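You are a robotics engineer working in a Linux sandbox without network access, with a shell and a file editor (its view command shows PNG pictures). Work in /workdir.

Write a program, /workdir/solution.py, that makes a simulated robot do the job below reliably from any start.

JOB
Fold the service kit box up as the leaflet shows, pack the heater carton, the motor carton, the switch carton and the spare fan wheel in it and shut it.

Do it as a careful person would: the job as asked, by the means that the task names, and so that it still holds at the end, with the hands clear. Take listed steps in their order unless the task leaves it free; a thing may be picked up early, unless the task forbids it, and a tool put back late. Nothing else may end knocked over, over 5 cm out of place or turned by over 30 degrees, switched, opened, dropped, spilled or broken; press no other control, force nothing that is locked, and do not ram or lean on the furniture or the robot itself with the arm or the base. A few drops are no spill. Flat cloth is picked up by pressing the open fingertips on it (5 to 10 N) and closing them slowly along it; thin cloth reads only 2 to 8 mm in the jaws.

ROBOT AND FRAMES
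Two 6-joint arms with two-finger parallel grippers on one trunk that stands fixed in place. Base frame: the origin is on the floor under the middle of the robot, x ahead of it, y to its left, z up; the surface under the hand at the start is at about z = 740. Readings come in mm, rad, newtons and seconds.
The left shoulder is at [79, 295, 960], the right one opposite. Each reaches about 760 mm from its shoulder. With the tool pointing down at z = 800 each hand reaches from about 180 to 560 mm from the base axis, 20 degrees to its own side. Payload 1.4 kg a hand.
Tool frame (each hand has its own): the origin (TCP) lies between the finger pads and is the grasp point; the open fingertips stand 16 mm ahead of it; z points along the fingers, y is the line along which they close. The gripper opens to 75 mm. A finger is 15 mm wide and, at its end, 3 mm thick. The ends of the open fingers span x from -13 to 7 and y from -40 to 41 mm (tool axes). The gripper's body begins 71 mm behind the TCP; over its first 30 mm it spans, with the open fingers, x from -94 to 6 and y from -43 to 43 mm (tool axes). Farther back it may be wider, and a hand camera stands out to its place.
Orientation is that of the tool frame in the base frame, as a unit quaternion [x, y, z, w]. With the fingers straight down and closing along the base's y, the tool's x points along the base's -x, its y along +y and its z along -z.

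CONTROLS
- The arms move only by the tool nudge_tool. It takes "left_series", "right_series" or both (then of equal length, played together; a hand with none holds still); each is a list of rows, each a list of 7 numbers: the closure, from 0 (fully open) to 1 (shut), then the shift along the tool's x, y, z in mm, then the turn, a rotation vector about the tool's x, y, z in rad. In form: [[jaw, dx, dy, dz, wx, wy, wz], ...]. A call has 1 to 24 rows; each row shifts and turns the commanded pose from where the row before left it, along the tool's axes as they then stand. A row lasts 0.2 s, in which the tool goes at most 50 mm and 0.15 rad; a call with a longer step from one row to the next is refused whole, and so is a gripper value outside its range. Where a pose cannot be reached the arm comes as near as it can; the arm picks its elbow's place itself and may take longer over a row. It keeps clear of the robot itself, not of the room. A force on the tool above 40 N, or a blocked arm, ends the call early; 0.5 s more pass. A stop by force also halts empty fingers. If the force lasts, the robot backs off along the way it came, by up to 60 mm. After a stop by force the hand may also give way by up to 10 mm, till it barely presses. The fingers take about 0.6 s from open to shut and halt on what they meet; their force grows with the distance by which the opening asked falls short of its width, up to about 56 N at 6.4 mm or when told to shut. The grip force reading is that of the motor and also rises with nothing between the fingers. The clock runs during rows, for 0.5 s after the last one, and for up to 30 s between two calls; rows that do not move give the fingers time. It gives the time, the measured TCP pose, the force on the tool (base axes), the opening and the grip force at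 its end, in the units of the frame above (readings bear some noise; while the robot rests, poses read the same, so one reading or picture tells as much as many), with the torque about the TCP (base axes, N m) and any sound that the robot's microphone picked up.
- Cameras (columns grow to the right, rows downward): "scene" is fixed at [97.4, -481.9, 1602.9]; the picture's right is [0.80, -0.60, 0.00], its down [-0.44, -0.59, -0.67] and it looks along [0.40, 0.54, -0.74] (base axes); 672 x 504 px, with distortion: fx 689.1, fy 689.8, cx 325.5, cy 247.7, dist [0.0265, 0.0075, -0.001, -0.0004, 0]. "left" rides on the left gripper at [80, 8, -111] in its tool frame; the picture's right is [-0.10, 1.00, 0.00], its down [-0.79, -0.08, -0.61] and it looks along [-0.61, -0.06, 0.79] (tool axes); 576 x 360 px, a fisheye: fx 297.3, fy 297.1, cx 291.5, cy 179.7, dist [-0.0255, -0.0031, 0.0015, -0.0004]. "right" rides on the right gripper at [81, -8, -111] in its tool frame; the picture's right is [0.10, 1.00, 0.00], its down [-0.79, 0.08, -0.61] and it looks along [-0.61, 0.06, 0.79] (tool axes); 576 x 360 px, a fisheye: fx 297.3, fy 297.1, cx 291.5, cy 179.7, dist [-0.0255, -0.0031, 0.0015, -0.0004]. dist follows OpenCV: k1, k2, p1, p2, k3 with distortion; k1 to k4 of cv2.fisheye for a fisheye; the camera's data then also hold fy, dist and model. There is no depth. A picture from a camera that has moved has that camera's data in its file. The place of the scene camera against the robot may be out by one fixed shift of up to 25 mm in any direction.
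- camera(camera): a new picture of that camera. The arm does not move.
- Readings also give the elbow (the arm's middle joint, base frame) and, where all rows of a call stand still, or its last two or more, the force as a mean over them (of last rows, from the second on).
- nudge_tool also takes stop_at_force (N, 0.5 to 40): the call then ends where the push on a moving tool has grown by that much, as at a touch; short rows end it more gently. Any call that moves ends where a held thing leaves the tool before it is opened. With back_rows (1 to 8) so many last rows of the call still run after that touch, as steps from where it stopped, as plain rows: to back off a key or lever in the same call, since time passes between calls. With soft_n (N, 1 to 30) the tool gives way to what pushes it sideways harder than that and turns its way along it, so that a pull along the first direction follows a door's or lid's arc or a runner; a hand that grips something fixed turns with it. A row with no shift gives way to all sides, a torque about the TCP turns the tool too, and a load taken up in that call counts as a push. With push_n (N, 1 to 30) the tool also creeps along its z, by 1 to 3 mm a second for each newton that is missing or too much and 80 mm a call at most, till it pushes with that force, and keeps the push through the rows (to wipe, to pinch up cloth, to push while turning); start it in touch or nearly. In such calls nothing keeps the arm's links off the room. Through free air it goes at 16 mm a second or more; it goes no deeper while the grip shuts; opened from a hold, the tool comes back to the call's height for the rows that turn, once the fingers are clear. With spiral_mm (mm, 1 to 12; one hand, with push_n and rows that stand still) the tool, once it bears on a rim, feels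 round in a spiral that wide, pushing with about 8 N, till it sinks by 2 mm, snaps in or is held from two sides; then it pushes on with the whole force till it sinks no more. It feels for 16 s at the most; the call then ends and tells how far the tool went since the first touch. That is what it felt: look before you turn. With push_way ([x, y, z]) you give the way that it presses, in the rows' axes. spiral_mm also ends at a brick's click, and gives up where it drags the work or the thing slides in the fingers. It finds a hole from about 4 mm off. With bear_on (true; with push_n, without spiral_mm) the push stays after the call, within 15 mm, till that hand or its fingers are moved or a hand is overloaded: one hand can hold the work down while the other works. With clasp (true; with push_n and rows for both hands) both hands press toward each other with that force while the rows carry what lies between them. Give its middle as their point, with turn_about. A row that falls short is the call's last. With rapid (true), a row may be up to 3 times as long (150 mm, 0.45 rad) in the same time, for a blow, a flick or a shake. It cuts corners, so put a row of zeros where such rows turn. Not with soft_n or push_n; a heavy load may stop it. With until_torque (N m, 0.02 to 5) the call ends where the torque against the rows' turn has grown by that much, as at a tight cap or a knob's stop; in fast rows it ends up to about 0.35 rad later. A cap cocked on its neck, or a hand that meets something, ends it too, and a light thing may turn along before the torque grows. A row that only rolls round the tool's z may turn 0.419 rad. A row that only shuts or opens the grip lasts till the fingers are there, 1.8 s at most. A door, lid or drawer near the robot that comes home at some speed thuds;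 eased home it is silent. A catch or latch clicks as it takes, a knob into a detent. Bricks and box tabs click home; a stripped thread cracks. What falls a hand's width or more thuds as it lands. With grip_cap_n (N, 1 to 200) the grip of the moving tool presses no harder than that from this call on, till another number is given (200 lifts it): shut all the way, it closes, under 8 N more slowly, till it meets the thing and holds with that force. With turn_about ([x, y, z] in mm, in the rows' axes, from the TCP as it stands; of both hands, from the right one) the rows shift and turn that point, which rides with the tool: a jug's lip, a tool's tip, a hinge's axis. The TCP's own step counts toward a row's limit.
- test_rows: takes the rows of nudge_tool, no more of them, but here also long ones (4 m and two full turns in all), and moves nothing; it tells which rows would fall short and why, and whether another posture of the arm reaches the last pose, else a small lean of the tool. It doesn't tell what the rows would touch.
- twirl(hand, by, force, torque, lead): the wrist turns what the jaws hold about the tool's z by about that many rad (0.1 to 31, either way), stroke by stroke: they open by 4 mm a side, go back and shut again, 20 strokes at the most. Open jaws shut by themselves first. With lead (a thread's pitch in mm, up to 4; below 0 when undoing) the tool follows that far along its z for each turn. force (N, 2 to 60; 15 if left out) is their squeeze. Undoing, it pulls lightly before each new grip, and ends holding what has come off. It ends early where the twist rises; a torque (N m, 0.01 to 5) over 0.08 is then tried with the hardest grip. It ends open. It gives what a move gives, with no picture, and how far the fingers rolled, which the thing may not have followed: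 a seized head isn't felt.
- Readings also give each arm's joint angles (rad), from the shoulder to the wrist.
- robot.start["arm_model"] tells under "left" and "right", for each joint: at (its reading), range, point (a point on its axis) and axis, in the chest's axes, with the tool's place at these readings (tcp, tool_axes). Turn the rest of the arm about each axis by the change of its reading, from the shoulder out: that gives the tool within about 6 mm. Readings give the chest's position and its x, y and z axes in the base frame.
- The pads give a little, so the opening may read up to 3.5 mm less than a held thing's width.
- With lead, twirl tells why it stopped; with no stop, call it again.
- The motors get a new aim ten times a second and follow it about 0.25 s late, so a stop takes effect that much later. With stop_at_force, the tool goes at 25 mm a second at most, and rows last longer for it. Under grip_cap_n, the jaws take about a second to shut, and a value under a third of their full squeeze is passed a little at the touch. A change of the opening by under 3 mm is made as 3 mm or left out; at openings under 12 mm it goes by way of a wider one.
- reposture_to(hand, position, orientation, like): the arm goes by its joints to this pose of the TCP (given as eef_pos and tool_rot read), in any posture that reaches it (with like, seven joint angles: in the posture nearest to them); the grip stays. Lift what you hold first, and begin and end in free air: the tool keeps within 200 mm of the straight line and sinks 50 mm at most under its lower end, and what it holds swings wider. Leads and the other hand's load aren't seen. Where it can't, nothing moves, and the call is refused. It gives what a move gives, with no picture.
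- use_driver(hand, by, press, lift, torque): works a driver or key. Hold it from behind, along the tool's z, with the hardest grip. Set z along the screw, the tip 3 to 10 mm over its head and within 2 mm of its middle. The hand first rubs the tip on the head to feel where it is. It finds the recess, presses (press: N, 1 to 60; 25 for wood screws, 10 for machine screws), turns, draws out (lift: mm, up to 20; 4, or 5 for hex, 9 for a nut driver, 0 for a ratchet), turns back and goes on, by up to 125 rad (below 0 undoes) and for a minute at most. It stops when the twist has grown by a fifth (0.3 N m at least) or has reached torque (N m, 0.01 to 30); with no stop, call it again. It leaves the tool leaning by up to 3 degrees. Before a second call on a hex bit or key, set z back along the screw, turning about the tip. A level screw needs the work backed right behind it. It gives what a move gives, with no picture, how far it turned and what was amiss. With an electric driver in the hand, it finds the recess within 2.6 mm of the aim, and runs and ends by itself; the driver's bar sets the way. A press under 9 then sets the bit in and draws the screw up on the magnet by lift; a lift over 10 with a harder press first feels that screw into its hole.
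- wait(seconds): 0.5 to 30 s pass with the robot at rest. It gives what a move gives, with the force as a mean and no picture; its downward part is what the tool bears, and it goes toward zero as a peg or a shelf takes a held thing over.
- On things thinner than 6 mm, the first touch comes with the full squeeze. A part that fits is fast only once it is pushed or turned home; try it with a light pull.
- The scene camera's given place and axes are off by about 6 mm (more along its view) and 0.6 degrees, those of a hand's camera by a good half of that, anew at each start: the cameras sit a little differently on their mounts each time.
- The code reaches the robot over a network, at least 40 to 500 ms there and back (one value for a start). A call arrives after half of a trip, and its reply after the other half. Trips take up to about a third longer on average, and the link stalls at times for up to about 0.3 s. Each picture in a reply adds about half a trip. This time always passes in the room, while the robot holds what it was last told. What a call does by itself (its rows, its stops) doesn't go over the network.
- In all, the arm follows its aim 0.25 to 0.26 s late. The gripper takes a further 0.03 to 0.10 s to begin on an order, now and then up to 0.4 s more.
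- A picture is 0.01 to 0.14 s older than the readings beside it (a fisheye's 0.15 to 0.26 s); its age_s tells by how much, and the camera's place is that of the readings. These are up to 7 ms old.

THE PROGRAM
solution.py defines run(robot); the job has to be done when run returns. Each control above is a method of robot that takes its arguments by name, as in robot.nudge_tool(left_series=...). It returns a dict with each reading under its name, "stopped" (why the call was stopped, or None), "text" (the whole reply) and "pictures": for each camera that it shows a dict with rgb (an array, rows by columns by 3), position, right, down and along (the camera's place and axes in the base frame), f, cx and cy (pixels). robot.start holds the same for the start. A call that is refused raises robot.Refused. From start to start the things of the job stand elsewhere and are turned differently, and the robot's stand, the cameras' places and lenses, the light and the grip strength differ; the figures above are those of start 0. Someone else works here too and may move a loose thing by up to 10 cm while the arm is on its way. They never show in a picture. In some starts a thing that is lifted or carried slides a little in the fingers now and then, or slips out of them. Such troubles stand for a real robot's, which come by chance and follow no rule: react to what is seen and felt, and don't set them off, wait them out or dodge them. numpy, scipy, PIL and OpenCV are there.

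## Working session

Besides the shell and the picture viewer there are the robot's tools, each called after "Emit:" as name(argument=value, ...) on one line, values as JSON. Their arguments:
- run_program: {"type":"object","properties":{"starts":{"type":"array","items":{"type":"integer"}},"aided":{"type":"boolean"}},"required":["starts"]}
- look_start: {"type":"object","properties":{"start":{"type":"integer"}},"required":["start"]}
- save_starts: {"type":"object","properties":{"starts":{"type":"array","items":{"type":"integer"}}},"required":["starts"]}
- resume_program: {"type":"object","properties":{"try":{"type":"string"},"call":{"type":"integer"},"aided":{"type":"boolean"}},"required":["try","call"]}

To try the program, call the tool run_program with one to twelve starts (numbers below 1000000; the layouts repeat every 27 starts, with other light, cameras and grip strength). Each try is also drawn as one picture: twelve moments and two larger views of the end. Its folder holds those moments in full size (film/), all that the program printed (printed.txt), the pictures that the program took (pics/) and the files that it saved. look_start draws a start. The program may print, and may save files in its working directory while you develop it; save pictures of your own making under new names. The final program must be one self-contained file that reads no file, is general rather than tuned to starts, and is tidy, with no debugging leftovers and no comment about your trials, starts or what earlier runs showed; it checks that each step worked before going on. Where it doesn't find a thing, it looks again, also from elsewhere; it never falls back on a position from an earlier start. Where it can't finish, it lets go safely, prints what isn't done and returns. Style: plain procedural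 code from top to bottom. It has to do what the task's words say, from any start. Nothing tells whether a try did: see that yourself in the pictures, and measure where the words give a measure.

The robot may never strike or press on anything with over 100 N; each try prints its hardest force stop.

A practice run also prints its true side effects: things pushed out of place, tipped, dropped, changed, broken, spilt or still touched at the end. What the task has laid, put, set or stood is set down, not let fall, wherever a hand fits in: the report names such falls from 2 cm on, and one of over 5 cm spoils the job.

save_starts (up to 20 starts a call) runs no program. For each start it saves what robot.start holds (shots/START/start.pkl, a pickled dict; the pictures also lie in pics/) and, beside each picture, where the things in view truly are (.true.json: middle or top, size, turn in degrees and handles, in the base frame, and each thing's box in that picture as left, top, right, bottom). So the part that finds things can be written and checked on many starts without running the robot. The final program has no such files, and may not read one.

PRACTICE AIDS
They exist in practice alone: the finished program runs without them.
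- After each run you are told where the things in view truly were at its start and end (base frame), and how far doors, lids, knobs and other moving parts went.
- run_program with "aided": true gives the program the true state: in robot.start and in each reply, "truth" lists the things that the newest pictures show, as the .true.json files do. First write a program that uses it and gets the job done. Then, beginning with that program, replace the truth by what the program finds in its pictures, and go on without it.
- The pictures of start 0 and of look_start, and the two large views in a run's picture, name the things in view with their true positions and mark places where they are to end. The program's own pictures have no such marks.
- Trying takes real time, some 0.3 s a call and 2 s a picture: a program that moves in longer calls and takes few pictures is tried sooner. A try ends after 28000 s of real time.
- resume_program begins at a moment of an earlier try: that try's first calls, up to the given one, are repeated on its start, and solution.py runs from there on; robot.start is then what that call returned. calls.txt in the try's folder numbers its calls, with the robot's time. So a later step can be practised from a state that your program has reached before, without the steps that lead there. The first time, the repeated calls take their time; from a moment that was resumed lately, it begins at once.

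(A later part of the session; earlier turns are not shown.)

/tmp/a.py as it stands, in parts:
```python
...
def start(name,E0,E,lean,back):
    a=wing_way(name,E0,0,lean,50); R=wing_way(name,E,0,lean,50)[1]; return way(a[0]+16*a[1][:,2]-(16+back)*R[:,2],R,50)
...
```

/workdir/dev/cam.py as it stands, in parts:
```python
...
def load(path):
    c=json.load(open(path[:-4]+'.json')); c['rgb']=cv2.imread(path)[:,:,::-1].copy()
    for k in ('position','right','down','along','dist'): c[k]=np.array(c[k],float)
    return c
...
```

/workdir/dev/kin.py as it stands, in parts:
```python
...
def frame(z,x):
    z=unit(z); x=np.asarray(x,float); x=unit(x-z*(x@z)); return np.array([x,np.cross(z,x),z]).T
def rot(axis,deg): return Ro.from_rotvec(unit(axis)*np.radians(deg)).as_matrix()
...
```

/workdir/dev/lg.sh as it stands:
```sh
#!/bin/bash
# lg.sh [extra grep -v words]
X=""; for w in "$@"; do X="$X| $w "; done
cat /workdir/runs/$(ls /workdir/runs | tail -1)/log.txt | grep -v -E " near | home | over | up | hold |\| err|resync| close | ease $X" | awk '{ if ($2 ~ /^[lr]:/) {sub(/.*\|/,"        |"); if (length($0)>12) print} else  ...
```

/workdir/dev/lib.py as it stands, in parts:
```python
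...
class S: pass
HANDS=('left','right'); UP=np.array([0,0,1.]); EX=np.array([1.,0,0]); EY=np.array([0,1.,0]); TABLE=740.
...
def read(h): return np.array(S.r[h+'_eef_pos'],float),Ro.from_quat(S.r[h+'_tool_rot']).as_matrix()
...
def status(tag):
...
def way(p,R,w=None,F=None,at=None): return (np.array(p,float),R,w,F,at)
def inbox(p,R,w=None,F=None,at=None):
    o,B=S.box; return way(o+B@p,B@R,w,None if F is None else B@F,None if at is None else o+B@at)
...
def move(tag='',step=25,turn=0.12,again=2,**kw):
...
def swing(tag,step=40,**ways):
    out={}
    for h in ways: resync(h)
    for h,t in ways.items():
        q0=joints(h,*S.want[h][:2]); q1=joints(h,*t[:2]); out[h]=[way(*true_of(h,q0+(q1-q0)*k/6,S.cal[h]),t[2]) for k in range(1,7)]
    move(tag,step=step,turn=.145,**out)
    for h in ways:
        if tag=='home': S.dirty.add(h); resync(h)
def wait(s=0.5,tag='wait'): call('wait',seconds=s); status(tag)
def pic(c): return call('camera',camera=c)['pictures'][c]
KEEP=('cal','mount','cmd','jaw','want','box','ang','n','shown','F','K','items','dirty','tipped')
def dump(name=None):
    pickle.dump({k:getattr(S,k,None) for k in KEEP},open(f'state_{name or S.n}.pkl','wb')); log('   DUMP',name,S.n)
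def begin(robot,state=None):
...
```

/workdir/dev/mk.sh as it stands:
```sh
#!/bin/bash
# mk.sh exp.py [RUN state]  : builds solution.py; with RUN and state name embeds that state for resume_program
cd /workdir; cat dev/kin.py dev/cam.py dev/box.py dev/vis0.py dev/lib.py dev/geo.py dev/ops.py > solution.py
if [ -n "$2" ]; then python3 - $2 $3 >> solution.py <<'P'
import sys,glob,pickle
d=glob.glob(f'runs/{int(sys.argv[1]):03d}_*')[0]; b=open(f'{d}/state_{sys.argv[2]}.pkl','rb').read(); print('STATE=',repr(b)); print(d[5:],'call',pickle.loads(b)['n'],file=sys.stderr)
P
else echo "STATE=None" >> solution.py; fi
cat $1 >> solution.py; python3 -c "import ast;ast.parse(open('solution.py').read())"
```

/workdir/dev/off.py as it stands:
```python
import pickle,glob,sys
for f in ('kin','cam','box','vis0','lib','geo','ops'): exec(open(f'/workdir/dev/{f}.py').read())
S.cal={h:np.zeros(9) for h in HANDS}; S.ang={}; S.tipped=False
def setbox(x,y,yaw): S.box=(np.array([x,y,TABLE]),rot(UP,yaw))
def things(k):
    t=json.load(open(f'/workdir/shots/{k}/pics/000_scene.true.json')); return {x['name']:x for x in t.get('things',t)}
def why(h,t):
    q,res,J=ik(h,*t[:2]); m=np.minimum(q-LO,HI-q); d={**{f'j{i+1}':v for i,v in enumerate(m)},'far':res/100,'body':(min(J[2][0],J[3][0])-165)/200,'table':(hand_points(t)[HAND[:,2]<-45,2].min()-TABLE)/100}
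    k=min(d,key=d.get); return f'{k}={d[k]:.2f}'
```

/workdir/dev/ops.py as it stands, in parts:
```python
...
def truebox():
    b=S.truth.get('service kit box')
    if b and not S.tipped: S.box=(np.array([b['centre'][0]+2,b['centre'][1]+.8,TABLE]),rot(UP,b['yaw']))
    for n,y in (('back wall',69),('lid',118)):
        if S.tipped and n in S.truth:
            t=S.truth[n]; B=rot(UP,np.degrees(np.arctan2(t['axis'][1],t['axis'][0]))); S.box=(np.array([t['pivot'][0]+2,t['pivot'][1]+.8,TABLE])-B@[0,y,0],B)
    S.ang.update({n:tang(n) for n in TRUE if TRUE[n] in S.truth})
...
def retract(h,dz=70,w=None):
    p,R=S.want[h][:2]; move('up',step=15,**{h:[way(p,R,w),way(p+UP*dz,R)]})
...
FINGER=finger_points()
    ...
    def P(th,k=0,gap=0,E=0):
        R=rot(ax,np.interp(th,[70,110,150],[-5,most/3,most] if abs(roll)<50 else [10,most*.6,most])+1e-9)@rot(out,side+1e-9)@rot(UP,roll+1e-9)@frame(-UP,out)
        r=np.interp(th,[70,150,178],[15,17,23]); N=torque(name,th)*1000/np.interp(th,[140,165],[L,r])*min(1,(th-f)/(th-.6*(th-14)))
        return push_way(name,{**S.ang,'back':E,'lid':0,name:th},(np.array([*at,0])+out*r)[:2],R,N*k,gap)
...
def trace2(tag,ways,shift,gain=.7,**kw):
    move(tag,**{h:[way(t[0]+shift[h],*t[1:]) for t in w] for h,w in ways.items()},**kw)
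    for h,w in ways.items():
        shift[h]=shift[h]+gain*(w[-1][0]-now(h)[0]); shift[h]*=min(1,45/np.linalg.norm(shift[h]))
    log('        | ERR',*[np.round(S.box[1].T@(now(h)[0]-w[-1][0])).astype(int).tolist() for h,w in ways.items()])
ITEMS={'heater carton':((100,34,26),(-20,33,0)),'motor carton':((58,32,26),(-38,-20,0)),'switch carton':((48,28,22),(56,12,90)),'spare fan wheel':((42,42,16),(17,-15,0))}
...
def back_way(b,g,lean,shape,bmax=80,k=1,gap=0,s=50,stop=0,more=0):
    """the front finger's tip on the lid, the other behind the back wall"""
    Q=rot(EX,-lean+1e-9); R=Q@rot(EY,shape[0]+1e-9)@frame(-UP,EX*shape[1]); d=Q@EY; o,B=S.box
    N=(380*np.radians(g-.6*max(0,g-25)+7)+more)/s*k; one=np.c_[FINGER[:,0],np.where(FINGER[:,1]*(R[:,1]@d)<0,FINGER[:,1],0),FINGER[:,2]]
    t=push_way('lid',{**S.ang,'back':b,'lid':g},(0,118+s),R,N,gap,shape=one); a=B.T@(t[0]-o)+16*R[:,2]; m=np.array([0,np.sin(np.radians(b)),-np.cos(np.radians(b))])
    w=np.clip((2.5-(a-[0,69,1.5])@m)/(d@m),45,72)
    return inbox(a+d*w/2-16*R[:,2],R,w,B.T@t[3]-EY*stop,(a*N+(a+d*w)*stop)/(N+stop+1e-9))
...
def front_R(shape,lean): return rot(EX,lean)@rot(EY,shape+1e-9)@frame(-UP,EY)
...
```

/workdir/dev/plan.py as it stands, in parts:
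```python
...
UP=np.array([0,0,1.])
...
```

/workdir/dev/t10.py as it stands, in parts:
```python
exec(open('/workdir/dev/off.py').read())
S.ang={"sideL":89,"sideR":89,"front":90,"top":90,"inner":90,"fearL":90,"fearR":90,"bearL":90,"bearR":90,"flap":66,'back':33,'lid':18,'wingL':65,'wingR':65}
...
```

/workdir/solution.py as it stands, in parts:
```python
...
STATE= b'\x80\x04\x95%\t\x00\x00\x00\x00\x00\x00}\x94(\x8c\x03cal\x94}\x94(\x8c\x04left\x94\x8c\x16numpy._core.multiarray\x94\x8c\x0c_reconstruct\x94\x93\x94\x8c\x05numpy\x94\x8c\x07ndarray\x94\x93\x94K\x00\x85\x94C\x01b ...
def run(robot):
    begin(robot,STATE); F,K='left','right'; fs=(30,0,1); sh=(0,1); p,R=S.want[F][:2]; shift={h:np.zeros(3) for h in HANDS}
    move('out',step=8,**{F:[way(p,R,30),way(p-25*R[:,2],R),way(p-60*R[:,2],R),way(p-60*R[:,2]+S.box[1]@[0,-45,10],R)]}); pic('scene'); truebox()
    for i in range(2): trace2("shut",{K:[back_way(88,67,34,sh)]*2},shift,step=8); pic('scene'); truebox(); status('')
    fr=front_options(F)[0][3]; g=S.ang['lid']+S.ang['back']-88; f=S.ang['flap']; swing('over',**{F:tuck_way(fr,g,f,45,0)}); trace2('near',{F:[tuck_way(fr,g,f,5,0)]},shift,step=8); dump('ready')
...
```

Emit:
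resume_program(try="083_start5", call=587, aided=true)

```text
start 5: the program ran to its end; ended at 1205 s after 34 calls; force stops 0; side effects: svc box lid is still touched; picture: runs/086_start5/film.png
truly, at the start (base frame, mm): service kit box middle [423.0, 6.0, 741.0], turned 172.0 degrees; heater carton middle [442.0, 275.0, 753.0], turned 2.0 degrees; service kit box inside top [422.0, 4.0, 743.0], turned 172.0 degrees; motor carton middle [692.0, 149.0, 753.0], turned -20.0 degrees; switch carton middle [465.0, -357.0, 751.0], turned -180.0 degrees; spare fan wheel middle [513.0, -282.0, 748.0], turned -163.0 degrees; service kit box right side middle [312.0, 20.0, 741.0], turned to 0.0 degrees (shut 90.0, open 0.0); service kit box right front ear middle [325.0, 114.0, 741.0], turned to -0.0 degrees (shut 90.0, open 0.0); service kit box right lid wing middle [299.0, -165.0, 741.0], turned to 0.0 degrees (shut 90.0, open 0.0); service kit box right back ear middle [300.0, -72.0, 741.0], turned to 0.0 degrees (shut 90.0, open 0.0); service kit box lid middle [399.0, -175.0, 741.0], turned to -0.0 degrees (shut 90.0, open 0.0); service kit box back wall middle [410.0, -87.0, 741.0], turned to -0.0 degrees (shut 90.0, open 0.0); service kit box front wall middle [435.0, 99.0, 741.0], turned to -0.0 degrees (shut 90.0, open 0.0); service kit box wall top middle [439.0, 126.0, 741.0], turned to -0.0 degrees (shut 90.0, open 0.0); service kit box lid flap middle [388.0, -258.0, 741.0], turned to 0.0 degrees (shut 90.0, open 0.0); service kit box inner wall middle [442.0, 153.0, 741.0], turned to -0.0 degrees (shut 90.0, open 0.0)
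truly, at the end (base frame, mm): service kit box middle [391.0, 76.0, 741.0], turned 178.0 degrees; heater carton middle [407.0, 40.0, 756.0], turned -2.0 degrees; service kit box inside top [391.0, 74.0, 743.0], turned 178.0 degrees; motor carton middle [431.0, 93.0, 756.0], turned -3.0 degrees; switch carton middle [465.0, -357.0, 751.0], turned -180.0 degrees; spare fan wheel middle [514.0, -288.0, 748.0], turned -168.0 degrees; service kit box lid middle [389.0, 24.0, 840.0], turned to 57.4 degrees (shut 90.0, open 0.0); service kit box wall top middle [394.0, 142.0, 791.0], turned to 88.7 degrees (shut 90.0, open 0.0); service kit box front wall middle [394.0, 145.0, 766.0], turned to 89.4 degrees (shut 90.0, open 0.0); service kit box lid flap middle [391.0, 80.0, 894.0], turned to 51.7 degrees (shut 90.0, open 0.0); service kit box right front ear middle [336.0, 144.0, 766.0], turned to 89.6 degrees (shut 90.0, open 0.0); service kit box right lid wing middle [310.0, 44.0, 832.0], turned to 97.2 degrees (shut 90.0, open 0.0); service kit box left lid wing middle [469.0, 38.0, 832.0], turned to 98.2 degrees (shut 90.0, open 0.0); service kit box back wall middle [388.0, -3.0, 764.0], turned to 67.0 degrees (shut 90.0, open 0.0); service kit box right back ear middle [329.0, 12.0, 766.0], turned to 88.8 degrees (shut 90.0, open 0.0); service kit box left back ear middle [448.0, 8.0, 766.0], turned to 89.1 degrees (shut 90.0, open 0.0)
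truly, parts that move: service kit box right side turns from 90 (shut) to 0 (open) degrees: 0 at the start, 0 to 89.1 on the way, 89.1 at the end; service kit box right front ear turns from 90 (shut) to 0 (open) degrees: -0 at the start, -0 to 89.6 on the way, 89.6 at the end; service kit box right lid wing turns from 90 (shut) to 0 (open) degrees: 0 at the start, 0 to 97.5 on the way, 97.2 at the end; service kit box right back ear turns from 90 (shut) to 0 (open) degrees: 0 at the start, 0 to 92.8 on the way, 88.8 at the end; service kit box lid turns from 90 (shut) to 0 (open) degrees: -0 at the start, -0 to 86.3 on the way, 57.4 at the end; service kit box back wall turns from 90 (shut) to 0 (open) degrees: -0 at the start, -0 to 90.6 on the way, 67 at the end; service kit box front wall turns from 90 (shut) to 0 (open) degrees: -0 at the start, -0 to 89.4 on the way, 89.4 at the end; service kit box wall top turns from 90 (shut) to 0 (open) degrees: -0 at the start, -0 to 88.7 on the way, 88.7 at the end
```

```bash
cd /workdir; N=70 dev/lg.sh down grip fork ERR
```

```text
#588 out l:[1,-134,94] e[2,0,-4] F[-3,-1,0] o30 g0 r:[4,51,62] e[4,2,2] F[2,3,5] o54 g0 | 390 68 741 y180 t0 l=50 lf=52
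#590 shut l:[0,-129,94] e[2,0,-4] F[1,-1,-1] o30 g0 r:[2,51,50] e[2,1,-7] F[5,4,4] o57 g1 | 390 69 741 y179 t0 l=69
#592 shut l:[2,-128,94] e[2,0,-4] F[0,-1,-2] o30 g0 r:[2,51,50] e[4,2,-12] F[-1,1,1] o57 g0 |  l=70
   DUMP ready 595
#596 tuck l:[4,-68,85] e[3,0,-5] F[1,-1,1] o49 g0 r:[1,51,57] e[4,3,-10] F[-5,-2,-2] o57 g0 | 390 70 741 y179 t0 lf=64 bwl=90 l=64
#598 tuck l:[3,-63,85] e[5,3,-3] F[0,-1,1] o49 g0 r:[-1,45,61] e[3,-2,-6] F[3,3,-2] o57 g1 |  lf=74 l=63 bwl=88
#600 tuck l:[3,-61,84] e[6,4,-2] F[1,-2,1] o49 g0 r:[-1,44,62] e[2,-6,-3] F[-1,1,0] o57 g1 |  lf=82 l=62
#602 tuck l:[2,-57,81] e[7,7,-2] F[3,-1,3] o49 g0 r:[0,43,62] e[2,-10,0] F[-3,1,1] o57 g1 | 391 71 741 y179 t0 lf=95
#604 tuck l:[1,-55,77] e[7,8,-2] F[1,-2,1] o49 g0 r:[-1,42,63] e[2,-14,5] F[-7,-1,-1] o57 g1 | 391 72 741 y178 t0 lf=105 l=58 bwl=91
#606 tuck l:[2,-53,77] e[8,9,-1] F[0,-2,1] o49 g0 r:[0,42,63] e[2,-18,8] F[-2,1,1] o57 g1 |  lf=110 l=57
#608 tuck l:[2,-53,68] e[9,12,-1] F[2,0,2] o49 g0 r:[-1,41,63] e[1,-21,15] F[0,2,3] o57 g0 | 391 74 741 y178 t0 lf=103 l=56
#610 tuck l:[2,-53,60] e[9,15,-1] F[1,-1,0] o49 g0 r:[-2,39,60] e[-1,-26,21] F[0,2,2] o60 g1 | 392 75 741 y178 t0 lf=96 l=58
   DUMP in 611
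#612 off l:[3,-103,65] e[2,0,-5] F[2,2,1] o49 g0 r:[-1,49,41] e[-1,2,-6] F[0,-1,5] o60 g1 | 391 75 741 y178 t0 bwl=87 lf=52 l=85 lbe=89 rbe=89
#614 press l:[2,-103,66] e[2,0,-5] F[1,1,-1] o49 g0 r:[0,48,38] e[0,1,-5] F[1,0,11] o60 g3 |  bwl=90 lf=34 l=86
#616 press l:[2,-103,66] e[2,0,-5] F[-1,0,-1] o49 g0 r:[-1,49,37] e[-1,2,-2] F[-3,-2,13] o60 g3 |  lf=32
   DUMP shut 617
#618 off l:[2,-103,66] e[2,0,-5] F[0,1,-1] o49 g0 r:[3,47,64] e[3,1,-5] F[3,1,0] o60 g0 |  l=66 bwl=84 lf=52 rbe=90 lbe=90
#620 wait l:[2,-104,66] e[2,-1,-4] F[0,1,-1] o49 g0 r:[2,48,125] e[2,1,-4] F[0,1,-1] o60 g0
```

```bash
cd /workdir
cat >> dev/ops.py <<'E'
def horn_way(shape,y,N=0,z=56):
    lean,side,flip=shape; R=rot(EX,lean)@rot(EY,side+1e-9)@frame(-UP,EX*flip); P=FINGER@R.T; a=np.array([0,y-2.5,z-P[:,2].min()])
    return inbox(a-16*R[:,2],R,0,EY*N,a+[0,-3,18])
E
cat > dev/e1.py <<'E'
def run(robot):
    begin(robot,STATE); F,K='left','right'; fs=(28,0,1); sh=(0,1); p,R=S.want[F][:2]; shift={h:np.zeros(3) for h in HANDS}
    move('out',step=8,**{F:[way(p,R,30),way(p-25*R[:,2],R),horn_way(fs,-125,z=70)]}); pic('scene'); truebox()
    trace2("shut",{K:[back_way(88,64,34,sh)]*2},shift,step=8); pic('scene'); truebox(); status('')
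    trace2('near',{F:[horn_way(fs,-100)]},shift,step=8); dump('ready')
    for y,N,gg in ((-80,1,64),(-68,2,64),(-57,3.5,64),(-56,3.5,64),(-56,3.5,70),(-56,3.5,76),(-56,3,80)):
        trace2('tuck',{F:[horn_way(fs,y,N)]*2,K:[back_way(88,gg,34,sh,more=30*N)]*2},shift,gain=.5,step=6); pic('scene'); status('')
    dump('in')
    move('off',step=8,**{F:[horn_way(fs,-62,z=60),horn_way(fs,-110,z=80)]}); pic('scene'); status('')
    for gg in (85,90): move('press',step=6,**{K:[back_way(89,gg,28,sh,more=350)]*3}); pic('scene'); status('')
    dump('shut'); move('off',step=6,**{K:[back_way(89,90,28,sh,k=0),back_way(89,90,28,sh,k=0,gap=30)]}); retract(K,60); wait(3); pic('scene'); status('')
E
dev/mk.sh dev/e1.py 83 over
```

```text
083_start5 call 587
```

Emit:
resume_program(try="083_start5", call=587, aided=true)

```text
start 5: the program ran to its end; ended at 1199 s after 29 calls; force stops 0; side effects: svc box lid is still touched; picture: runs/087_start5/film.png
truly, at the start (base frame, mm): service kit box middle [423.0, 6.0, 741.0], turned 172.0 degrees; heater carton middle [442.0, 275.0, 753.0], turned 2.0 degrees; service kit box inside top [422.0, 4.0, 743.0], turned 172.0 degrees; motor carton middle [692.0, 149.0, 753.0], turned -20.0 degrees; switch carton middle [465.0, -357.0, 751.0], turned -180.0 degrees; spare fan wheel middle [513.0, -282.0, 748.0], turned -163.0 degrees; service kit box right side middle [312.0, 20.0, 741.0], turned to 0.0 degrees (shut 90.0, open 0.0); service kit box right front ear middle [325.0, 114.0, 741.0], turned to -0.0 degrees (shut 90.0, open 0.0); service kit box right lid wing middle [299.0, -165.0, 741.0], turned to 0.0 degrees (shut 90.0, open 0.0); service kit box right back ear middle [300.0, -72.0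, 741.0], turned to 0.0 degrees (shut 90.0, open 0.0); service kit box lid middle [399.0, -175.0, 741.0], turned to -0.0 degrees (shut 90.0, open 0.0); service kit box back wall middle [410.0, -87.0, 741.0], turned to -0.0 degrees (shut 90.0, open 0.0); service kit box front wall middle [435.0, 99.0, 741.0], turned to -0.0 degrees (shut 90.0, open 0.0); service kit box wall top middle [439.0, 126.0, 741.0], turned to -0.0 degrees (shut 90.0, open 0.0); service kit box lid flap middle [388.0, -258.0, 741.0], turned to 0.0 degrees (shut 90.0, open 0.0); service kit box inner wall middle [442.0, 153.0, 741.0], turned to -0.0 degrees (shut 90.0, open 0.0)
truly, at the end (base frame, mm): service kit box middle [391.0, 77.0, 741.0], turned 179.0 degrees; heater carton middle [407.0, 41.0, 756.0], turned -1.0 degrees; service kit box inside top [391.0, 75.0, 743.0], turned 179.0 degrees; motor carton middle [431.0, 94.0, 756.0], turned -2.0 degrees; switch carton middle [465.0, -357.0, 751.0], turned -180.0 degrees; spare fan wheel middle [514.0, -288.0, 748.0], turned -168.0 degrees; service kit box lid middle [390.0, 25.0, 840.0], turned to 57.3 degrees (shut 90.0, open 0.0); service kit box wall top middle [392.0, 143.0, 791.0], turned to 88.7 degrees (shut 90.0, open 0.0); service kit box lid flap middle [391.0, 80.0, 894.0], turned to 52.2 degrees (shut 90.0, open 0.0); service kit box front wall middle [392.0, 146.0, 766.0], turned to 89.4 degrees (shut 90.0, open 0.0); service kit box inner wall middle [392.0, 139.0, 767.0], turned to 90.5 degrees (shut 90.0, open 0.0); service kit box right lid wing middle [310.0, 43.0, 832.0], turned to 97.4 degrees (shut 90.0, open 0.0); service kit box left lid wing middle [469.0, 40.0, 832.0], turned to 98.6 degrees (shut 90.0,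 open 0.0); service kit box right front ear middle [334.0, 144.0, 766.0], turned to 89.6 degrees (shut 90.0, open 0.0); service kit box back wall middle [389.0, -2.0, 764.0], turned to 66.7 degrees (shut 90.0, open 0.0); service kit box right back ear middle [330.0, 12.0, 766.0], turned to 89.3 degrees (shut 90.0, open 0.0)
truly, parts that move: service kit box right side turns from 90 (shut) to 0 (open) degrees: 0 at the start, 0 to 0 on the way, 0 at the end; service kit box right front ear turns from 90 (shut) to 0 (open) degrees: -0 at the start, -0 to 89.6 on the way, 89.6 at the end; service kit box right lid wing turns from 90 (shut) to 0 (open) degrees: 0 at the start, 0 to 97.5 on the way, 97.4 at the end; service kit box right back ear turns from 90 (shut) to 0 (open) degrees: 0 at the start, 0 to 92.8 on the way, 89.3 at the end; service kit box lid turns from 90 (shut) to 0 (open) degrees: -0 at the start, -0 to 85.7 on the way, 57.3 at the end; service kit box back wall turns from 90 (shut) to 0 (open) degrees: -0 at the start, -0 to 90.6 on the way, 66.7 at the end; service kit box front wall turns from 90 (shut) to 0 (open) degrees: -0 at the start, -0 to 89.4 on the way, 89.4 at the end; service kit box wall top turns from 90 (shut) to 0 (open) degrees: -0 at the start, -0 to 88.7 on the way, 88.7 at the end
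```

```bash
cd /workdir; N=70 dev/lg.sh down grip fork ERR
```

```text
#588 out l:[2,-126,68] e[2,2,-3] F[0,0,0] o0 g0 r:[3,51,62] e[3,1,2] F[2,3,5] o54 g0 | 390 68 741 y179 t0 l=50 lf=52
#590 shut l:[3,-122,68] e[2,1,-3] F[1,-1,-1] o0 g0 r:[2,50,56] e[2,0,-4] F[-3,0,2] o54 g0 | 390 70 741 y179 t0 l=62
   DUMP ready 592
#593 tuck l:[0,-79,59] e[0,3,3] F[2,-1,1] o0 g0 r:[2,52,54] e[4,2,-8] F[1,2,3] o54 g0 |  l=64
#595 tuck l:[-1,-70,58] e[-1,1,2] F[4,-1,1] o0 g0 r:[2,53,56] e[5,3,-9] F[0,2,3] o54 g0 |  lf=63 l=62
#597 tuck l:[-1,-60,55] e[-1,0,-1] F[-4,-2,-3] o0 g0 r:[3,53,57] e[6,4,-10] F[0,5,6] o54 g0 | 390 71 741 y179 t0 lf=82 l=60
#599 tuck l:[-1,-58,55] e[-2,2,-2] F[0,-2,-1] o0 g0 r:[3,53,58] e[8,5,-10] F[-1,3,4] o54 g0 |  lf=86 l=59
#601 tuck l:[-1,-58,55] e[-2,2,-3] F[-1,-2,-2] o0 g0 r:[3,54,57] e[9,8,-6] F[4,5,8] o57 g0 | 390 72 741 y179 t0 lf=87
#603 tuck l:[-1,-58,55] e[-3,2,-5] F[0,-3,-3] o0 g0 r:[2,53,56] e[9,11,0] F[4,6,11] o60 g0 | 390 73 741 y179 t0 lf=89
#605 tuck l:[-1,-62,54] e[-3,-2,-7] F[-1,-3,-3] o0 g0 r:[2,51,55] e[10,11,6] F[3,6,13] o60 g1 | 391 76 741 y179 t0 lf=87
   DUMP in 606
#607 off l:[2,-114,77] e[2,-1,-4] F[0,1,-1] o0 g0 r:[0,46,40] e[8,7,-9] F[0,0,4] o60 g1 |  l=82 lf=52
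#609 press l:[2,-114,77] e[2,-1,-4] F[0,0,-1] o0 g0 r:[1,48,38] e[1,2,-6] F[-1,1,11] o60 g2 |  l=86 lf=35
#611 press l:[0,-114,79] e[0,-1,-3] F[2,1,0] o0 g0 r:[1,49,37] e[1,3,-2] F[0,1,14] o60 g3 |  lf=33
   DUMP shut 612
#613 off l:[0,-114,79] e[0,-1,-2] F[0,0,-1] o0 g0 r:[3,48,66] e[3,2,-3] F[-1,0,-2] o60 g0 |  l=65 bwl=84 lf=52 rbe=91 lbe=91
#615 wait l:[0,-114,79] e[0,-1,-2] F[0,0,0] o0 g0 r:[3,48,125] e[3,2,-4] F[0,0,-1] o60 g0
```

```bash
cd /workdir; cat >> dev/ops.py <<'E'
def poke_way(side,y,z,N=0,V=0):
    R=front_R(side,42); P=FINGER@R.T; i=P[:,1].argmax(); a=np.array([0,y,z])
    return inbox(a-P[i]*[0,1,1]-16*R[:,2],R,40,np.array([0,N,-V]),a)
E
python3 - <<'P'
s=open('dev/e1.py').read()
s=s.replace("back_way(88,64,34,sh)","back_way(88,68,34,sh)").replace("horn_way(fs,-125,z=70)]})","horn_way(fs,-125,z=90)]}); swing('over',**{F:poke_way(0,-120,85)})").replace("horn_way(fs,-100)","poke_way(0,-100,80)")
a=s.index("    for y,N,gg"); b=s.index("    for gg in (85,90)")
s=s[:a]+'''    for y,z,N,V,gg in ((-76,80,1,.5,68),(-64,79,2.5,.7,68),(-55,78,4,1,68),(-54,77,4.5,1,68),(-54,68,4.5,1,73),(-55,60,4.5,1,77),(-56,60,4.5,1,81)):
        trace2('tuck',{F:[poke_way(0,y,z,N,V)]*2,K:[back_way(88,gg,34,sh,more=20*N)]*2},shift,gain=.5,step=6); pic('scene'); status('')
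    dump('in')
    move('off',step=8,**{F:[poke_way(0,-66,63),poke_way(0,-120,90)]}); pic('scene'); status('')
'''+s[b:]
open('dev/e1.py','w').write(s)
P
dev/mk.sh dev/e1.py 83 over
```

```text
083_start5 call 587
```

Emit:
resume_program(try="083_start5", call=587, aided=true)

```text
start 5: the program ran to its end; ended at 1202 s after 30 calls; force stops 0; side effects: svc box lid is still touched; picture: runs/088_start5/film.png
truly, at the start (base frame, mm): service kit box middle [423.0, 6.0, 741.0], turned 172.0 degrees; heater carton middle [442.0, 275.0, 753.0], turned 2.0 degrees; service kit box inside top [422.0, 4.0, 743.0], turned 172.0 degrees; motor carton middle [692.0, 149.0, 753.0], turned -20.0 degrees; switch carton middle [465.0, -357.0, 751.0], turned -180.0 degrees; spare fan wheel middle [513.0, -282.0, 748.0], turned -163.0 degrees; service kit box right side middle [312.0, 20.0, 741.0], turned to 0.0 degrees (shut 90.0, open 0.0); service kit box right front ear middle [325.0, 114.0, 741.0], turned to -0.0 degrees (shut 90.0, open 0.0); service kit box right lid wing middle [299.0, -165.0, 741.0], turned to 0.0 degrees (shut 90.0, open 0.0); service kit box right back ear middle [300.0, -72.0, 741.0], turned to 0.0 degrees (shut 90.0, open 0.0); service kit box lid middle [399.0, -175.0, 741.0], turned to -0.0 degrees (shut 90.0, open 0.0); service kit box back wall middle [410.0, -87.0, 741.0], turned to -0.0 degrees (shut 90.0, open 0.0); service kit box front wall middle [435.0, 99.0, 741.0], turned to -0.0 degrees (shut 90.0, open 0.0); service kit box wall top middle [439.0, 126.0, 741.0], turned to -0.0 degrees (shut 90.0, open 0.0); service kit box lid flap middle [388.0, -258.0, 741.0], turned to 0.0 degrees (shut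 90.0, open 0.0); service kit box inner wall middle [442.0, 153.0, 741.0], turned to -0.0 degrees (shut 90.0, open 0.0)
truly, at the end (base frame, mm): service kit box middle [390.0, 70.0, 741.0], turned 179.0 degrees; heater carton middle [407.0, 35.0, 756.0], turned -1.0 degrees; service kit box inside top [390.0, 69.0, 743.0], turned 179.0 degrees; motor carton middle [430.0, 89.0, 756.0], turned -1.0 degrees; switch carton middle [465.0, -357.0, 751.0], turned -180.0 degrees; spare fan wheel middle [514.0, -288.0, 748.0], turned -168.0 degrees; service kit box lid middle [389.0, 20.0, 839.0], turned to 57.4 degrees (shut 90.0, open 0.0); service kit box lid flap middle [390.0, 77.0, 893.0], turned to 49.6 degrees (shut 90.0, open 0.0); service kit box wall top middle [391.0, 136.0, 791.0], turned to 88.7 degrees (shut 90.0, open 0.0); service kit box right lid wing middle [310.0, 38.0, 831.0], turned to 97.3 degrees (shut 90.0, open 0.0); service kit box front wall middle [391.0, 140.0, 766.0], turned to 89.4 degrees (shut 90.0, open 0.0); service kit box left lid wing middle [469.0, 36.0, 831.0], turned to 98.4 degrees (shut 90.0, open 0.0); service kit box right front ear middle [333.0, 137.0, 766.0], turned to 89.6 degrees (shut 90.0, open 0.0); service kit box back wall middle [389.0, -8.0, 764.0], turned to 68.0 degrees (shut 90.0, open 0.0); service kit box right back ear middle [330.0, 5.0, 766.0], turned to 88.4 degrees (shut 90.0, open 0.0); service kit box left back ear middle [449.0, 3.0, 766.0], turned to 88.8 degrees (shut 90.0, open 0.0)
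truly, parts that move: service kit box right side turns from 90 (shut) to 0 (open) degrees: 0 at the start, 0 to 0 on the way, 0 at the end; service kit box right front ear turns from 90 (shut) to 0 (open) degrees: -0 at the start, -0 to 89.6 on the way, 89.6 at the end; service kit box right lid wing turns from 90 (shut) to 0 (open) degrees: 0 at the start, 0 to 97.5 on the way, 97.3 at the end; service kit box right back ear turns from 90 (shut) to 0 (open) degrees: 0 at the start, 0 to 92.8 on the way, 88.4 at the end; service kit box lid turns from 90 (shut) to 0 (open) degrees: -0 at the start, -0 to 86.2 on the way, 57.4 at the end; service kit box back wall turns from 90 (shut) to 0 (open) degrees: -0 at the start, -0 to 90.6 on the way, 68 at the end; service kit box front wall turns from 90 (shut) to 0 (open) degrees: -0 at the start, -0 to 89.4 on the way, 89.4 at the end; service kit box wall top turns from 90 (shut) to 0 (open) degrees: -0 at the start, -0 to 88.7 on the way, 88.7 at the end
```

```bash
cd /workdir; N=70 dev/lg.sh down grip fork ERR
```

```text
#588 out l:[1,-127,89] e[1,1,-3] F[-5,0,-1] o0 g0 r:[3,51,62] e[3,1,1] F[2,3,5] o54 g0 | 390 68 741 y180 t0 l=51 lf=52
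#591 shut l:[-2,-119,82] e[-1,0,1] F[-1,0,0] o40 g0 r:[2,50,49] e[2,1,-7] F[2,1,4] o57 g1 |  l=70
   DUMP ready 593
#594 tuck l:[2,-79,73] e[1,0,-3] F[-2,0,-1] o40 g0 r:[2,50,50] e[4,1,-11] F[1,1,2] o57 g0
#596 tuck l:[1,-65,76] e[2,2,-1] F[-1,-2,-1] o40 g0 r:[3,51,51] e[6,2,-13] F[1,1,2] o57 g0 |  lf=62
#598 tuck l:[1,-59,75] e[2,1,-1] F[1,-2,0] o40 g0 r:[3,52,51] e[7,4,-15] F[1,2,3] o57 g0 |  lf=82 bwl=89 l=71
#600 tuck l:[1,-56,75] e[3,2,1] F[0,-3,1] o40 g0 r:[3,54,51] e[8,7,-17] F[2,3,2] o57 g0 |  lf=84 bwl=87 l=72
#602 tuck l:[1,-56,72] e[3,3,6] F[2,-4,4] o40 g1 r:[3,55,49] e[9,11,-17] F[3,3,4] o60 g0 |  lf=83 bwl=86 l=76 rbe=89 lbe=89
#604 tuck l:[1,-56,71] e[3,5,16] F[3,-8,8] o40 g1 r:[3,55,49] e[11,15,-15] F[3,6,7] o60 g0
#606 tuck l:[0,-56,70] e[3,7,22] F[4,-6,9] o40 g1 r:[3,56,48] e[12,19,-11] F[3,8,9] o60 g0
   DUMP in 607
#608 off l:[1,-122,85] e[1,2,-2] F[0,2,-4] o40 g0 r:[2,49,41] e[11,12,-18] F[1,2,4] o60 g0 | 390 69 741 y180 t0 bwl=90 l=83 rbe=90 lbe=90 lf=53
#610 press l:[2,-121,85] e[1,2,-2] F[1,0,-1] o40 g0 r:[3,51,38] e[3,5,-6] F[0,2,12] o60 g3 |  l=86 lf=31
#612 press l:[1,-121,85] e[1,2,-2] F[0,0,0] o40 g0 r:[3,51,37] e[3,5,-2] F[-2,1,14] o60 g3 |  lf=28
   DUMP shut 613
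#614 off l:[1,-122,85] e[1,2,-2] F[0,2,-1] o40 g0 r:[2,49,66] e[2,2,-3] F[1,1,0] o60 g0 | 390 70 741 y179 t0 l=67 bwl=84 lf=49
#616 wait l:[1,-122,85] e[1,2,-2] F[-1,1,-2] o40 g0 r:[3,48,126] e[2,2,-3] F[0,0,-1] o60 g0
```

```bash
cd /workdir; cat > dev/e1.py <<'E'
def run(robot):
    begin(robot,STATE); F,K='left','right'; fs=(24,0,1); sh=(0,1); p,R=S.want[F][:2]; shift={h:np.zeros(3) for h in HANDS}
    move('out',step=8,**{F:[way(p,R,30),way(p-25*R[:,2],R),horn_way(fs,-125,z=80)]}); pic('scene'); truebox()
    move("shut",step=8,**{K:[back_way(88,65,34,sh)]*2}); pic('scene'); truebox(); status('')
    trace2('near',{F:[horn_way(fs,-100,z=70)]},shift,step=8); dump('ready')
    for y,z,N,gg in ((-72,70,1,65),(-60,70,3,65),(-50,70,5,65),(-49,68,5.5,66),(-49,57,5.5,73),(-49,46,5,79)):
        shift[K]=np.zeros(3); trace2('tuck',{F:[horn_way(fs,y,N,z)]*2,K:[back_way(88,gg,34,sh,more=(gg-65)*12,stop=N/3)]*2},shift,gain=.6,step=6); pic('scene'); status('')
    dump('in')
    move('off',step=6,**{F:[horn_way(fs,-54,2,z=48),horn_way(fs,-62,z=62),horn_way(fs,-110,z=80)],K:[back_way(88,80,32,sh,more=200)]*3}); pic('scene'); status('')
    for gg in (85,90): move('press',step=6,**{K:[back_way(89,gg,28,sh,more=350)]*3}); pic('scene'); status('')
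    dump('shut'); move('off',step=6,**{K:[back_way(89,90,28,sh,k=0),back_way(89,90,28,sh,k=0,gap=30)]}); retract(K,60); wait(3); pic('scene'); status('')
E
dev/mk.sh dev/e1.py 83 over
```

```text
083_start5 call 587
```

Emit:
resume_program(try="083_start5", call=587, aided=true)

```text
start 5: the program ran to its end; ended at 1198 s after 27 calls; force stops 0; side effects: none; picture: runs/089_start5/film.png
truly, at the start (base frame, mm): service kit box middle [423.0, 6.0, 741.0], turned 172.0 degrees; heater carton middle [442.0, 275.0, 753.0], turned 2.0 degrees; service kit box inside top [422.0, 4.0, 743.0], turned 172.0 degrees; motor carton middle [692.0, 149.0, 753.0], turned -20.0 degrees; switch carton middle [465.0, -357.0, 751.0], turned -180.0 degrees; spare fan wheel middle [513.0, -282.0, 748.0], turned -163.0 degrees; service kit box right side middle [312.0, 20.0, 741.0], turned to 0.0 degrees (shut 90.0, open 0.0); service kit box right front ear middle [325.0, 114.0, 741.0], turned to -0.0 degrees (shut 90.0, open 0.0); service kit box right lid wing middle [299.0, -165.0, 741.0], turned to 0.0 degrees (shut 90.0, open 0.0); service kit box right back ear middle [300.0, -72.0, 741.0], turned to 0.0 degrees (shut 90.0, open 0.0); service kit box lid middle [399.0, -175.0, 741.0], turned to -0.0 degrees (shut 90.0, open 0.0); service kit box back wall middle [410.0, -87.0, 741.0], turned to -0.0 degrees (shut 90.0, open 0.0); service kit box front wall middle [435.0, 99.0, 741.0], turned to -0.0 degrees (shut 90.0, open 0.0); service kit box wall top middle [439.0, 126.0, 741.0], turned to -0.0 degrees (shut 90.0, open 0.0); service kit box lid flap middle [388.0, -258.0, 741.0], turned to 0.0 degrees (shut 90.0, open 0.0); service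 kit box inner wall middle [442.0, 153.0, 741.0], turned to -0.0 degrees (shut 90.0, open 0.0)
truly, at the end (base frame, mm): service kit box middle [390.0, 69.0, 741.0], turned 180.0 degrees; heater carton middle [407.0, 34.0, 756.0], turned -1.0 degrees; service kit box inside top [390.0, 67.0, 743.0], turned 180.0 degrees; motor carton middle [430.0, 87.0, 756.0], turned -1.0 degrees; switch carton middle [465.0, -357.0, 751.0], turned -180.0 degrees; spare fan wheel middle [514.0, -288.0, 748.0], turned -168.0 degrees; service kit box wall top middle [391.0, 135.0, 791.0], turned to 88.6 degrees (shut 90.0, open 0.0); service kit box front wall middle [391.0, 138.0, 766.0], turned to 89.4 degrees (shut 90.0, open 0.0); service kit box inner wall middle [391.0, 131.0, 767.0], turned to 90.5 degrees (shut 90.0, open 0.0); service kit box lid flap middle [391.0, 126.0, 764.0], turned to 84.7 degrees (shut 90.0, open 0.0); service kit box lid middle [390.0, 62.0, 788.0], turned to 95.0 degrees (shut 90.0, open 0.0); service kit box right front ear middle [333.0, 135.0, 766.0], turned to 89.6 degrees (shut 90.0, open 0.0); service kit box back wall middle [390.0, -2.0, 766.0], turned to 87.6 degrees (shut 90.0, open 0.0); service kit box right back ear middle [330.0, 3.0, 766.0], turned to 89.7 degrees (shut 90.0, open 0.0); service kit box left back ear middle [449.0, 2.0, 766.0], turned to 89.6 degrees (shut 90.0, open 0.0); service kit box right lid wing middle [310.0, 64.0, 769.0], turned to 97.1 degrees (shut 90.0, open 0.0)
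truly, parts that move: service kit box right side turns from 90 (shut) to 0 (open) degrees: 0 at the start, 0 to 0 on the way, 0 at the end; service kit box right front ear turns from 90 (shut) to 0 (open) degrees: -0 at the start, -0 to 89.6 on the way, 89.6 at the end; service kit box right lid wing turns from 90 (shut) to 0 (open) degrees: 0 at the start, 0 to 97.5 on the way, 97.1 at the end; service kit box right back ear turns from 90 (shut) to 0 (open) degrees: 0 at the start, 0 to 92.8 on the way, 89.7 at the end; service kit box lid turns from 90 (shut) to 0 (open) degrees: -0 at the start, -0 to 95 on the way, 95 at the end; service kit box back wall turns from 90 (shut) to 0 (open) degrees: -0 at the start, -0 to 90.6 on the way, 87.6 at the end; service kit box front wall turns from 90 (shut) to 0 (open) degrees: -0 at the start, -0 to 89.4 on the way, 89.4 at the end; service kit box wall top turns from 90 (shut) to 0 (open) degrees: -0 at the start, -0 to 88.7 on the way, 88.6 at the end
```

```bash
cd /workdir; N=70 dev/lg.sh down grip fork ERR
```

```text
#588 out l:[1,-126,79] e[1,2,-3] F[-3,0,0] o0 g0 r:[3,51,62] e[3,1,1] F[2,3,5] o54 g0 | 390 68 741 y180 t0 l=51 lf=52
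#590 shut l:[0,-121,79] e[1,2,-3] F[0,-1,0] o0 g0 r:[2,50,52] e[2,0,-7] F[0,2,3] o54 g1 |  l=68
   DUMP ready 592
#593 tuck l:[1,-75,71] e[0,0,2] F[0,-1,0] o0 g0 r:[2,50,52] e[2,0,-7] F[0,1,4] o54 g0 |  lf=65
#595 tuck l:[1,-60,72] e[0,3,2] F[0,-2,1] o0 g0 r:[2,50,52] e[2,0,-7] F[2,2,3] o54 g0 |  lf=89
#597 tuck l:[1,-50,72] e[1,4,3] F[2,-4,0] o0 g0 r:[3,50,52] e[3,0,-6] F[-1,3,3] o54 g0 |  lf=112
#599 tuck l:[1,-49,70] e[1,6,4] F[2,-4,0] o0 g0 r:[3,50,52] e[3,0,-6] F[-1,2,2] o57 g0 |  lf=115 l=69
#601 tuck l:[1,-49,58] e[2,7,3] F[0,-4,0] o0 g0 r:[3,51,46] e[3,2,-5] F[-1,2,6] o60 g0 |  lf=118 bwl=89 l=76
#603 tuck l:[1,-51,44] e[2,7,0] F[1,-2,-1] o0 g0 r:[3,50,40] e[3,2,-6] F[3,4,8] o60 g1 |  lf=114 l=83
   DUMP in 604
#605 off l:[1,-114,77] e[1,-2,-4] F[-2,1,-1] o0 g0 r:[3,53,35] e[3,5,-12] F[0,0,6] o60 g2 | 390 69 741 y180 t0 bwl=88 l=93 rbe=89 lbe=89 lf=87
#607 press l:[1,-114,77] e[1,-2,-4] F[0,0,0] o0 g0 r:[4,54,34] e[3,8,-10] F[-1,1,13] o60 g2 | 390 68 741 y180 t0 l=95 lf=85
#609 press l:[1,-114,77] e[1,-2,-4] F[0,0,0] o0 g0 r:[4,54,33] e[3,8,-6] F[-2,0,14] o60 g2 | 390 69 741 y180 t0 rbe=90 lbe=90
   DUMP shut 610
#611 off l:[1,-114,77] e[1,-2,-4] F[0,0,0] o0 g0 r:[2,50,64] e[2,3,-5] F[-1,0,-1] o60 g0 |  lbe=90
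#613 wait l:[1,-114,77] e[1,-2,-4] F[0,1,-1] o0 g0 r:[2,48,125] e[2,2,-4] F[-1,0,0] o60 g0
```

```bash
cd /workdir; grep -c heard runs/089*/log.txt; ls runs/089*/pics | tail -2; python3 - <<'P'
import cv2,glob
f=sorted(glob.glob('/workdir/runs/089*/pics/*scene.png'))[-1]; a=cv2.imread(f)[150:400,60:360]; cv2.imwrite('/workdir/v/s.png',cv2.resize(a,None,fx=2.5,fy=2.5,interpolation=cv2.INTER_CUBIC))
P
```

```text
0
678_scene.json
678_scene.png
```

View /workdir/v/s.png

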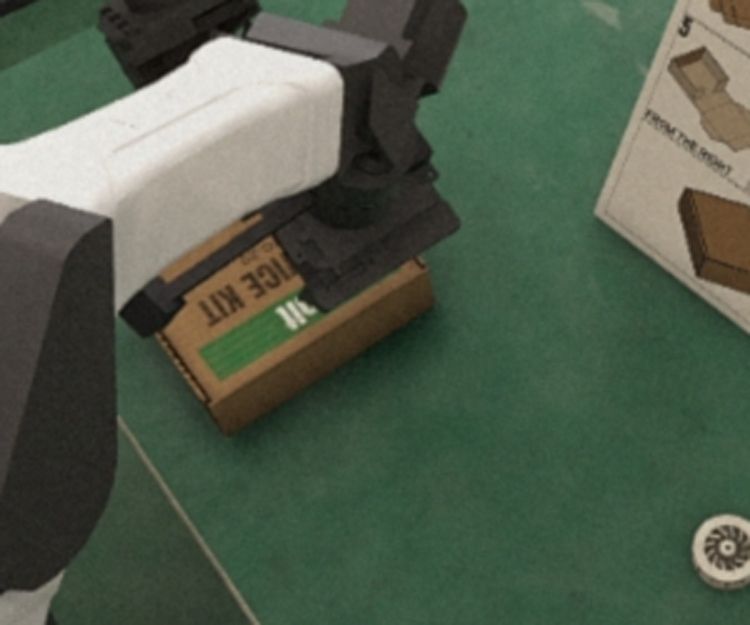

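```bash
cd /workdir; python3 - <<'P'
import cv2,numpy as np,json
ims=[]
for k in range(27):
    import pickle
    a=pickle.load(open(f'shots/{k}/start.pkl','rb'))['pictures']['scene']['rgb'][:,:,::-1].copy(); a=cv2.resize(a,None,fx=.42,fy=.42,interpolation=cv2.INTER_AREA); cv2.putText(a,str(k),(3,16),0,.6,(0,255,255),2); ims.append(a)
ims.append(ims[0]*0); ims+= [ims[0]*0]*2
cv2.imwrite('v/s.png',np.vstack([np.hstack(ims[i:i+6]) for i in range(0,30,6)]))
exec(open('dev/off.py').read())
for k in range(27):
    T=things(k); f=lambda n:','.join(str(int(x)) for x in T[n]['centre'][:2]+[T[n]['yaw']]) if n in T else '-'
    print(k,f('service kit box'),'|',*[f(n) for n in ITEMS],[n for n in T if n not in ITEMS and not n.startswith('service')])
P
```

```text
0 467,147,162 | 605,404,41 699,87,119 654,-62,-114 519,-305,-149 ['yellow banded nozzle', 'blue banded nozzle', 'red banded nozzle', 'green banded nozzle', 'white banded nozzle']
1 511,88,179 | 481,478,80 572,407,-8 534,-333,137 454,-291,149 ['yellow banded nozzle', 'blue banded nozzle', 'red banded nozzle', 'green banded nozzle']
2 456,-67,-170 | 696,70,-30 268,73,128 260,-146,-55 301,-318,-27 []
3 475,-21,-168 | 529,262,134 389,259,144 357,-325,-134 568,-410,53 []
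4 454,202,-157 | 342,440,-126 687,346,70 424,-135,-19 657,-297,80 ['yellow banded nozzle', 'blue banded nozzle', 'red banded nozzle']
5 423,6,172 | 442,275,2 692,149,-20 465,-357,-180 513,-282,-163 []
6 533,-31,151 | 529,322,145 349,339,-160 574,-357,-2 625,-237,-135 []
7 468,103,-165 | 442,449,-112 761,452,-88 412,-212,-134 377,-316,142 []
8 424,187,26 | 595,535,-94 645,148,-15 486,-315,115 346,-251,64 []
9 484,-34,-152 | 422,252,-146 713,84,162 432,-364,141 401,-283,-90 []
10 454,-14,-33 | 425,335,-28 245,333,87 271,-198,157 480,-258,-17 []
11 476,96,-149 | 379,539,-112 506,407,155 343,-269,163 380,-144,146 []
12 515,-73,38 | 657,289,54 633,182,-94 472,-325,164 390,-333,-94 []
13 434,150,177 | 377,499,-176 574,391,-86 313,-214,-41 586,-106,8 []
14 480,86,-173 | 370,356,-175 560,330,-53 300,-122,-45 638,-204,2 []
15 455,-31,157 | 677,142,-161 319,290,-105 545,-570,-120 292,-404,-169 []
16 496,13,10 | 593,374,65 462,330,46 407,-293,-152 555,-395,-97 []
17 402,181,8 | 611,357,-172 478,480,19 533,-162,16 307,-187,47 []
18 337,145,139 | 315,459,-169 564,453,35 408,-160,-38 532,-163,121 []
19 365,-55,-177 | 357,214,-95 585,-88,95 570,-512,172 539,-348,-37 ['yellow banded nozzle', 'blue banded nozzle', 'red banded nozzle']
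20 490,21,-8 | 511,430,3 337,398,-62 294,-43,53 549,-240,71 []
21 422,133,-158 | 424,477,109 576,374,105 602,-188,72 644,131,-22 []
22 442,-182,-14 | 449,270,-89 654,211,-115 509,-365,104 591,-410,-56 ['yellow banded nozzle', 'blue banded nozzle']
23 440,39,-20 | 471,377,165 614,411,65 407,-181,-27 444,-367,85 []
24 506,156,-177 | 287,259,127 503,417,134 625,-267,-132 354,-341,-115 []
25 519,36,114 | 375,425,74 588,378,171 598,-238,86 324,-224,-99 []
26 411,146,-173 | 345,362,-177 616,331,-78 382,-192,-148 296,-179,173 []
```

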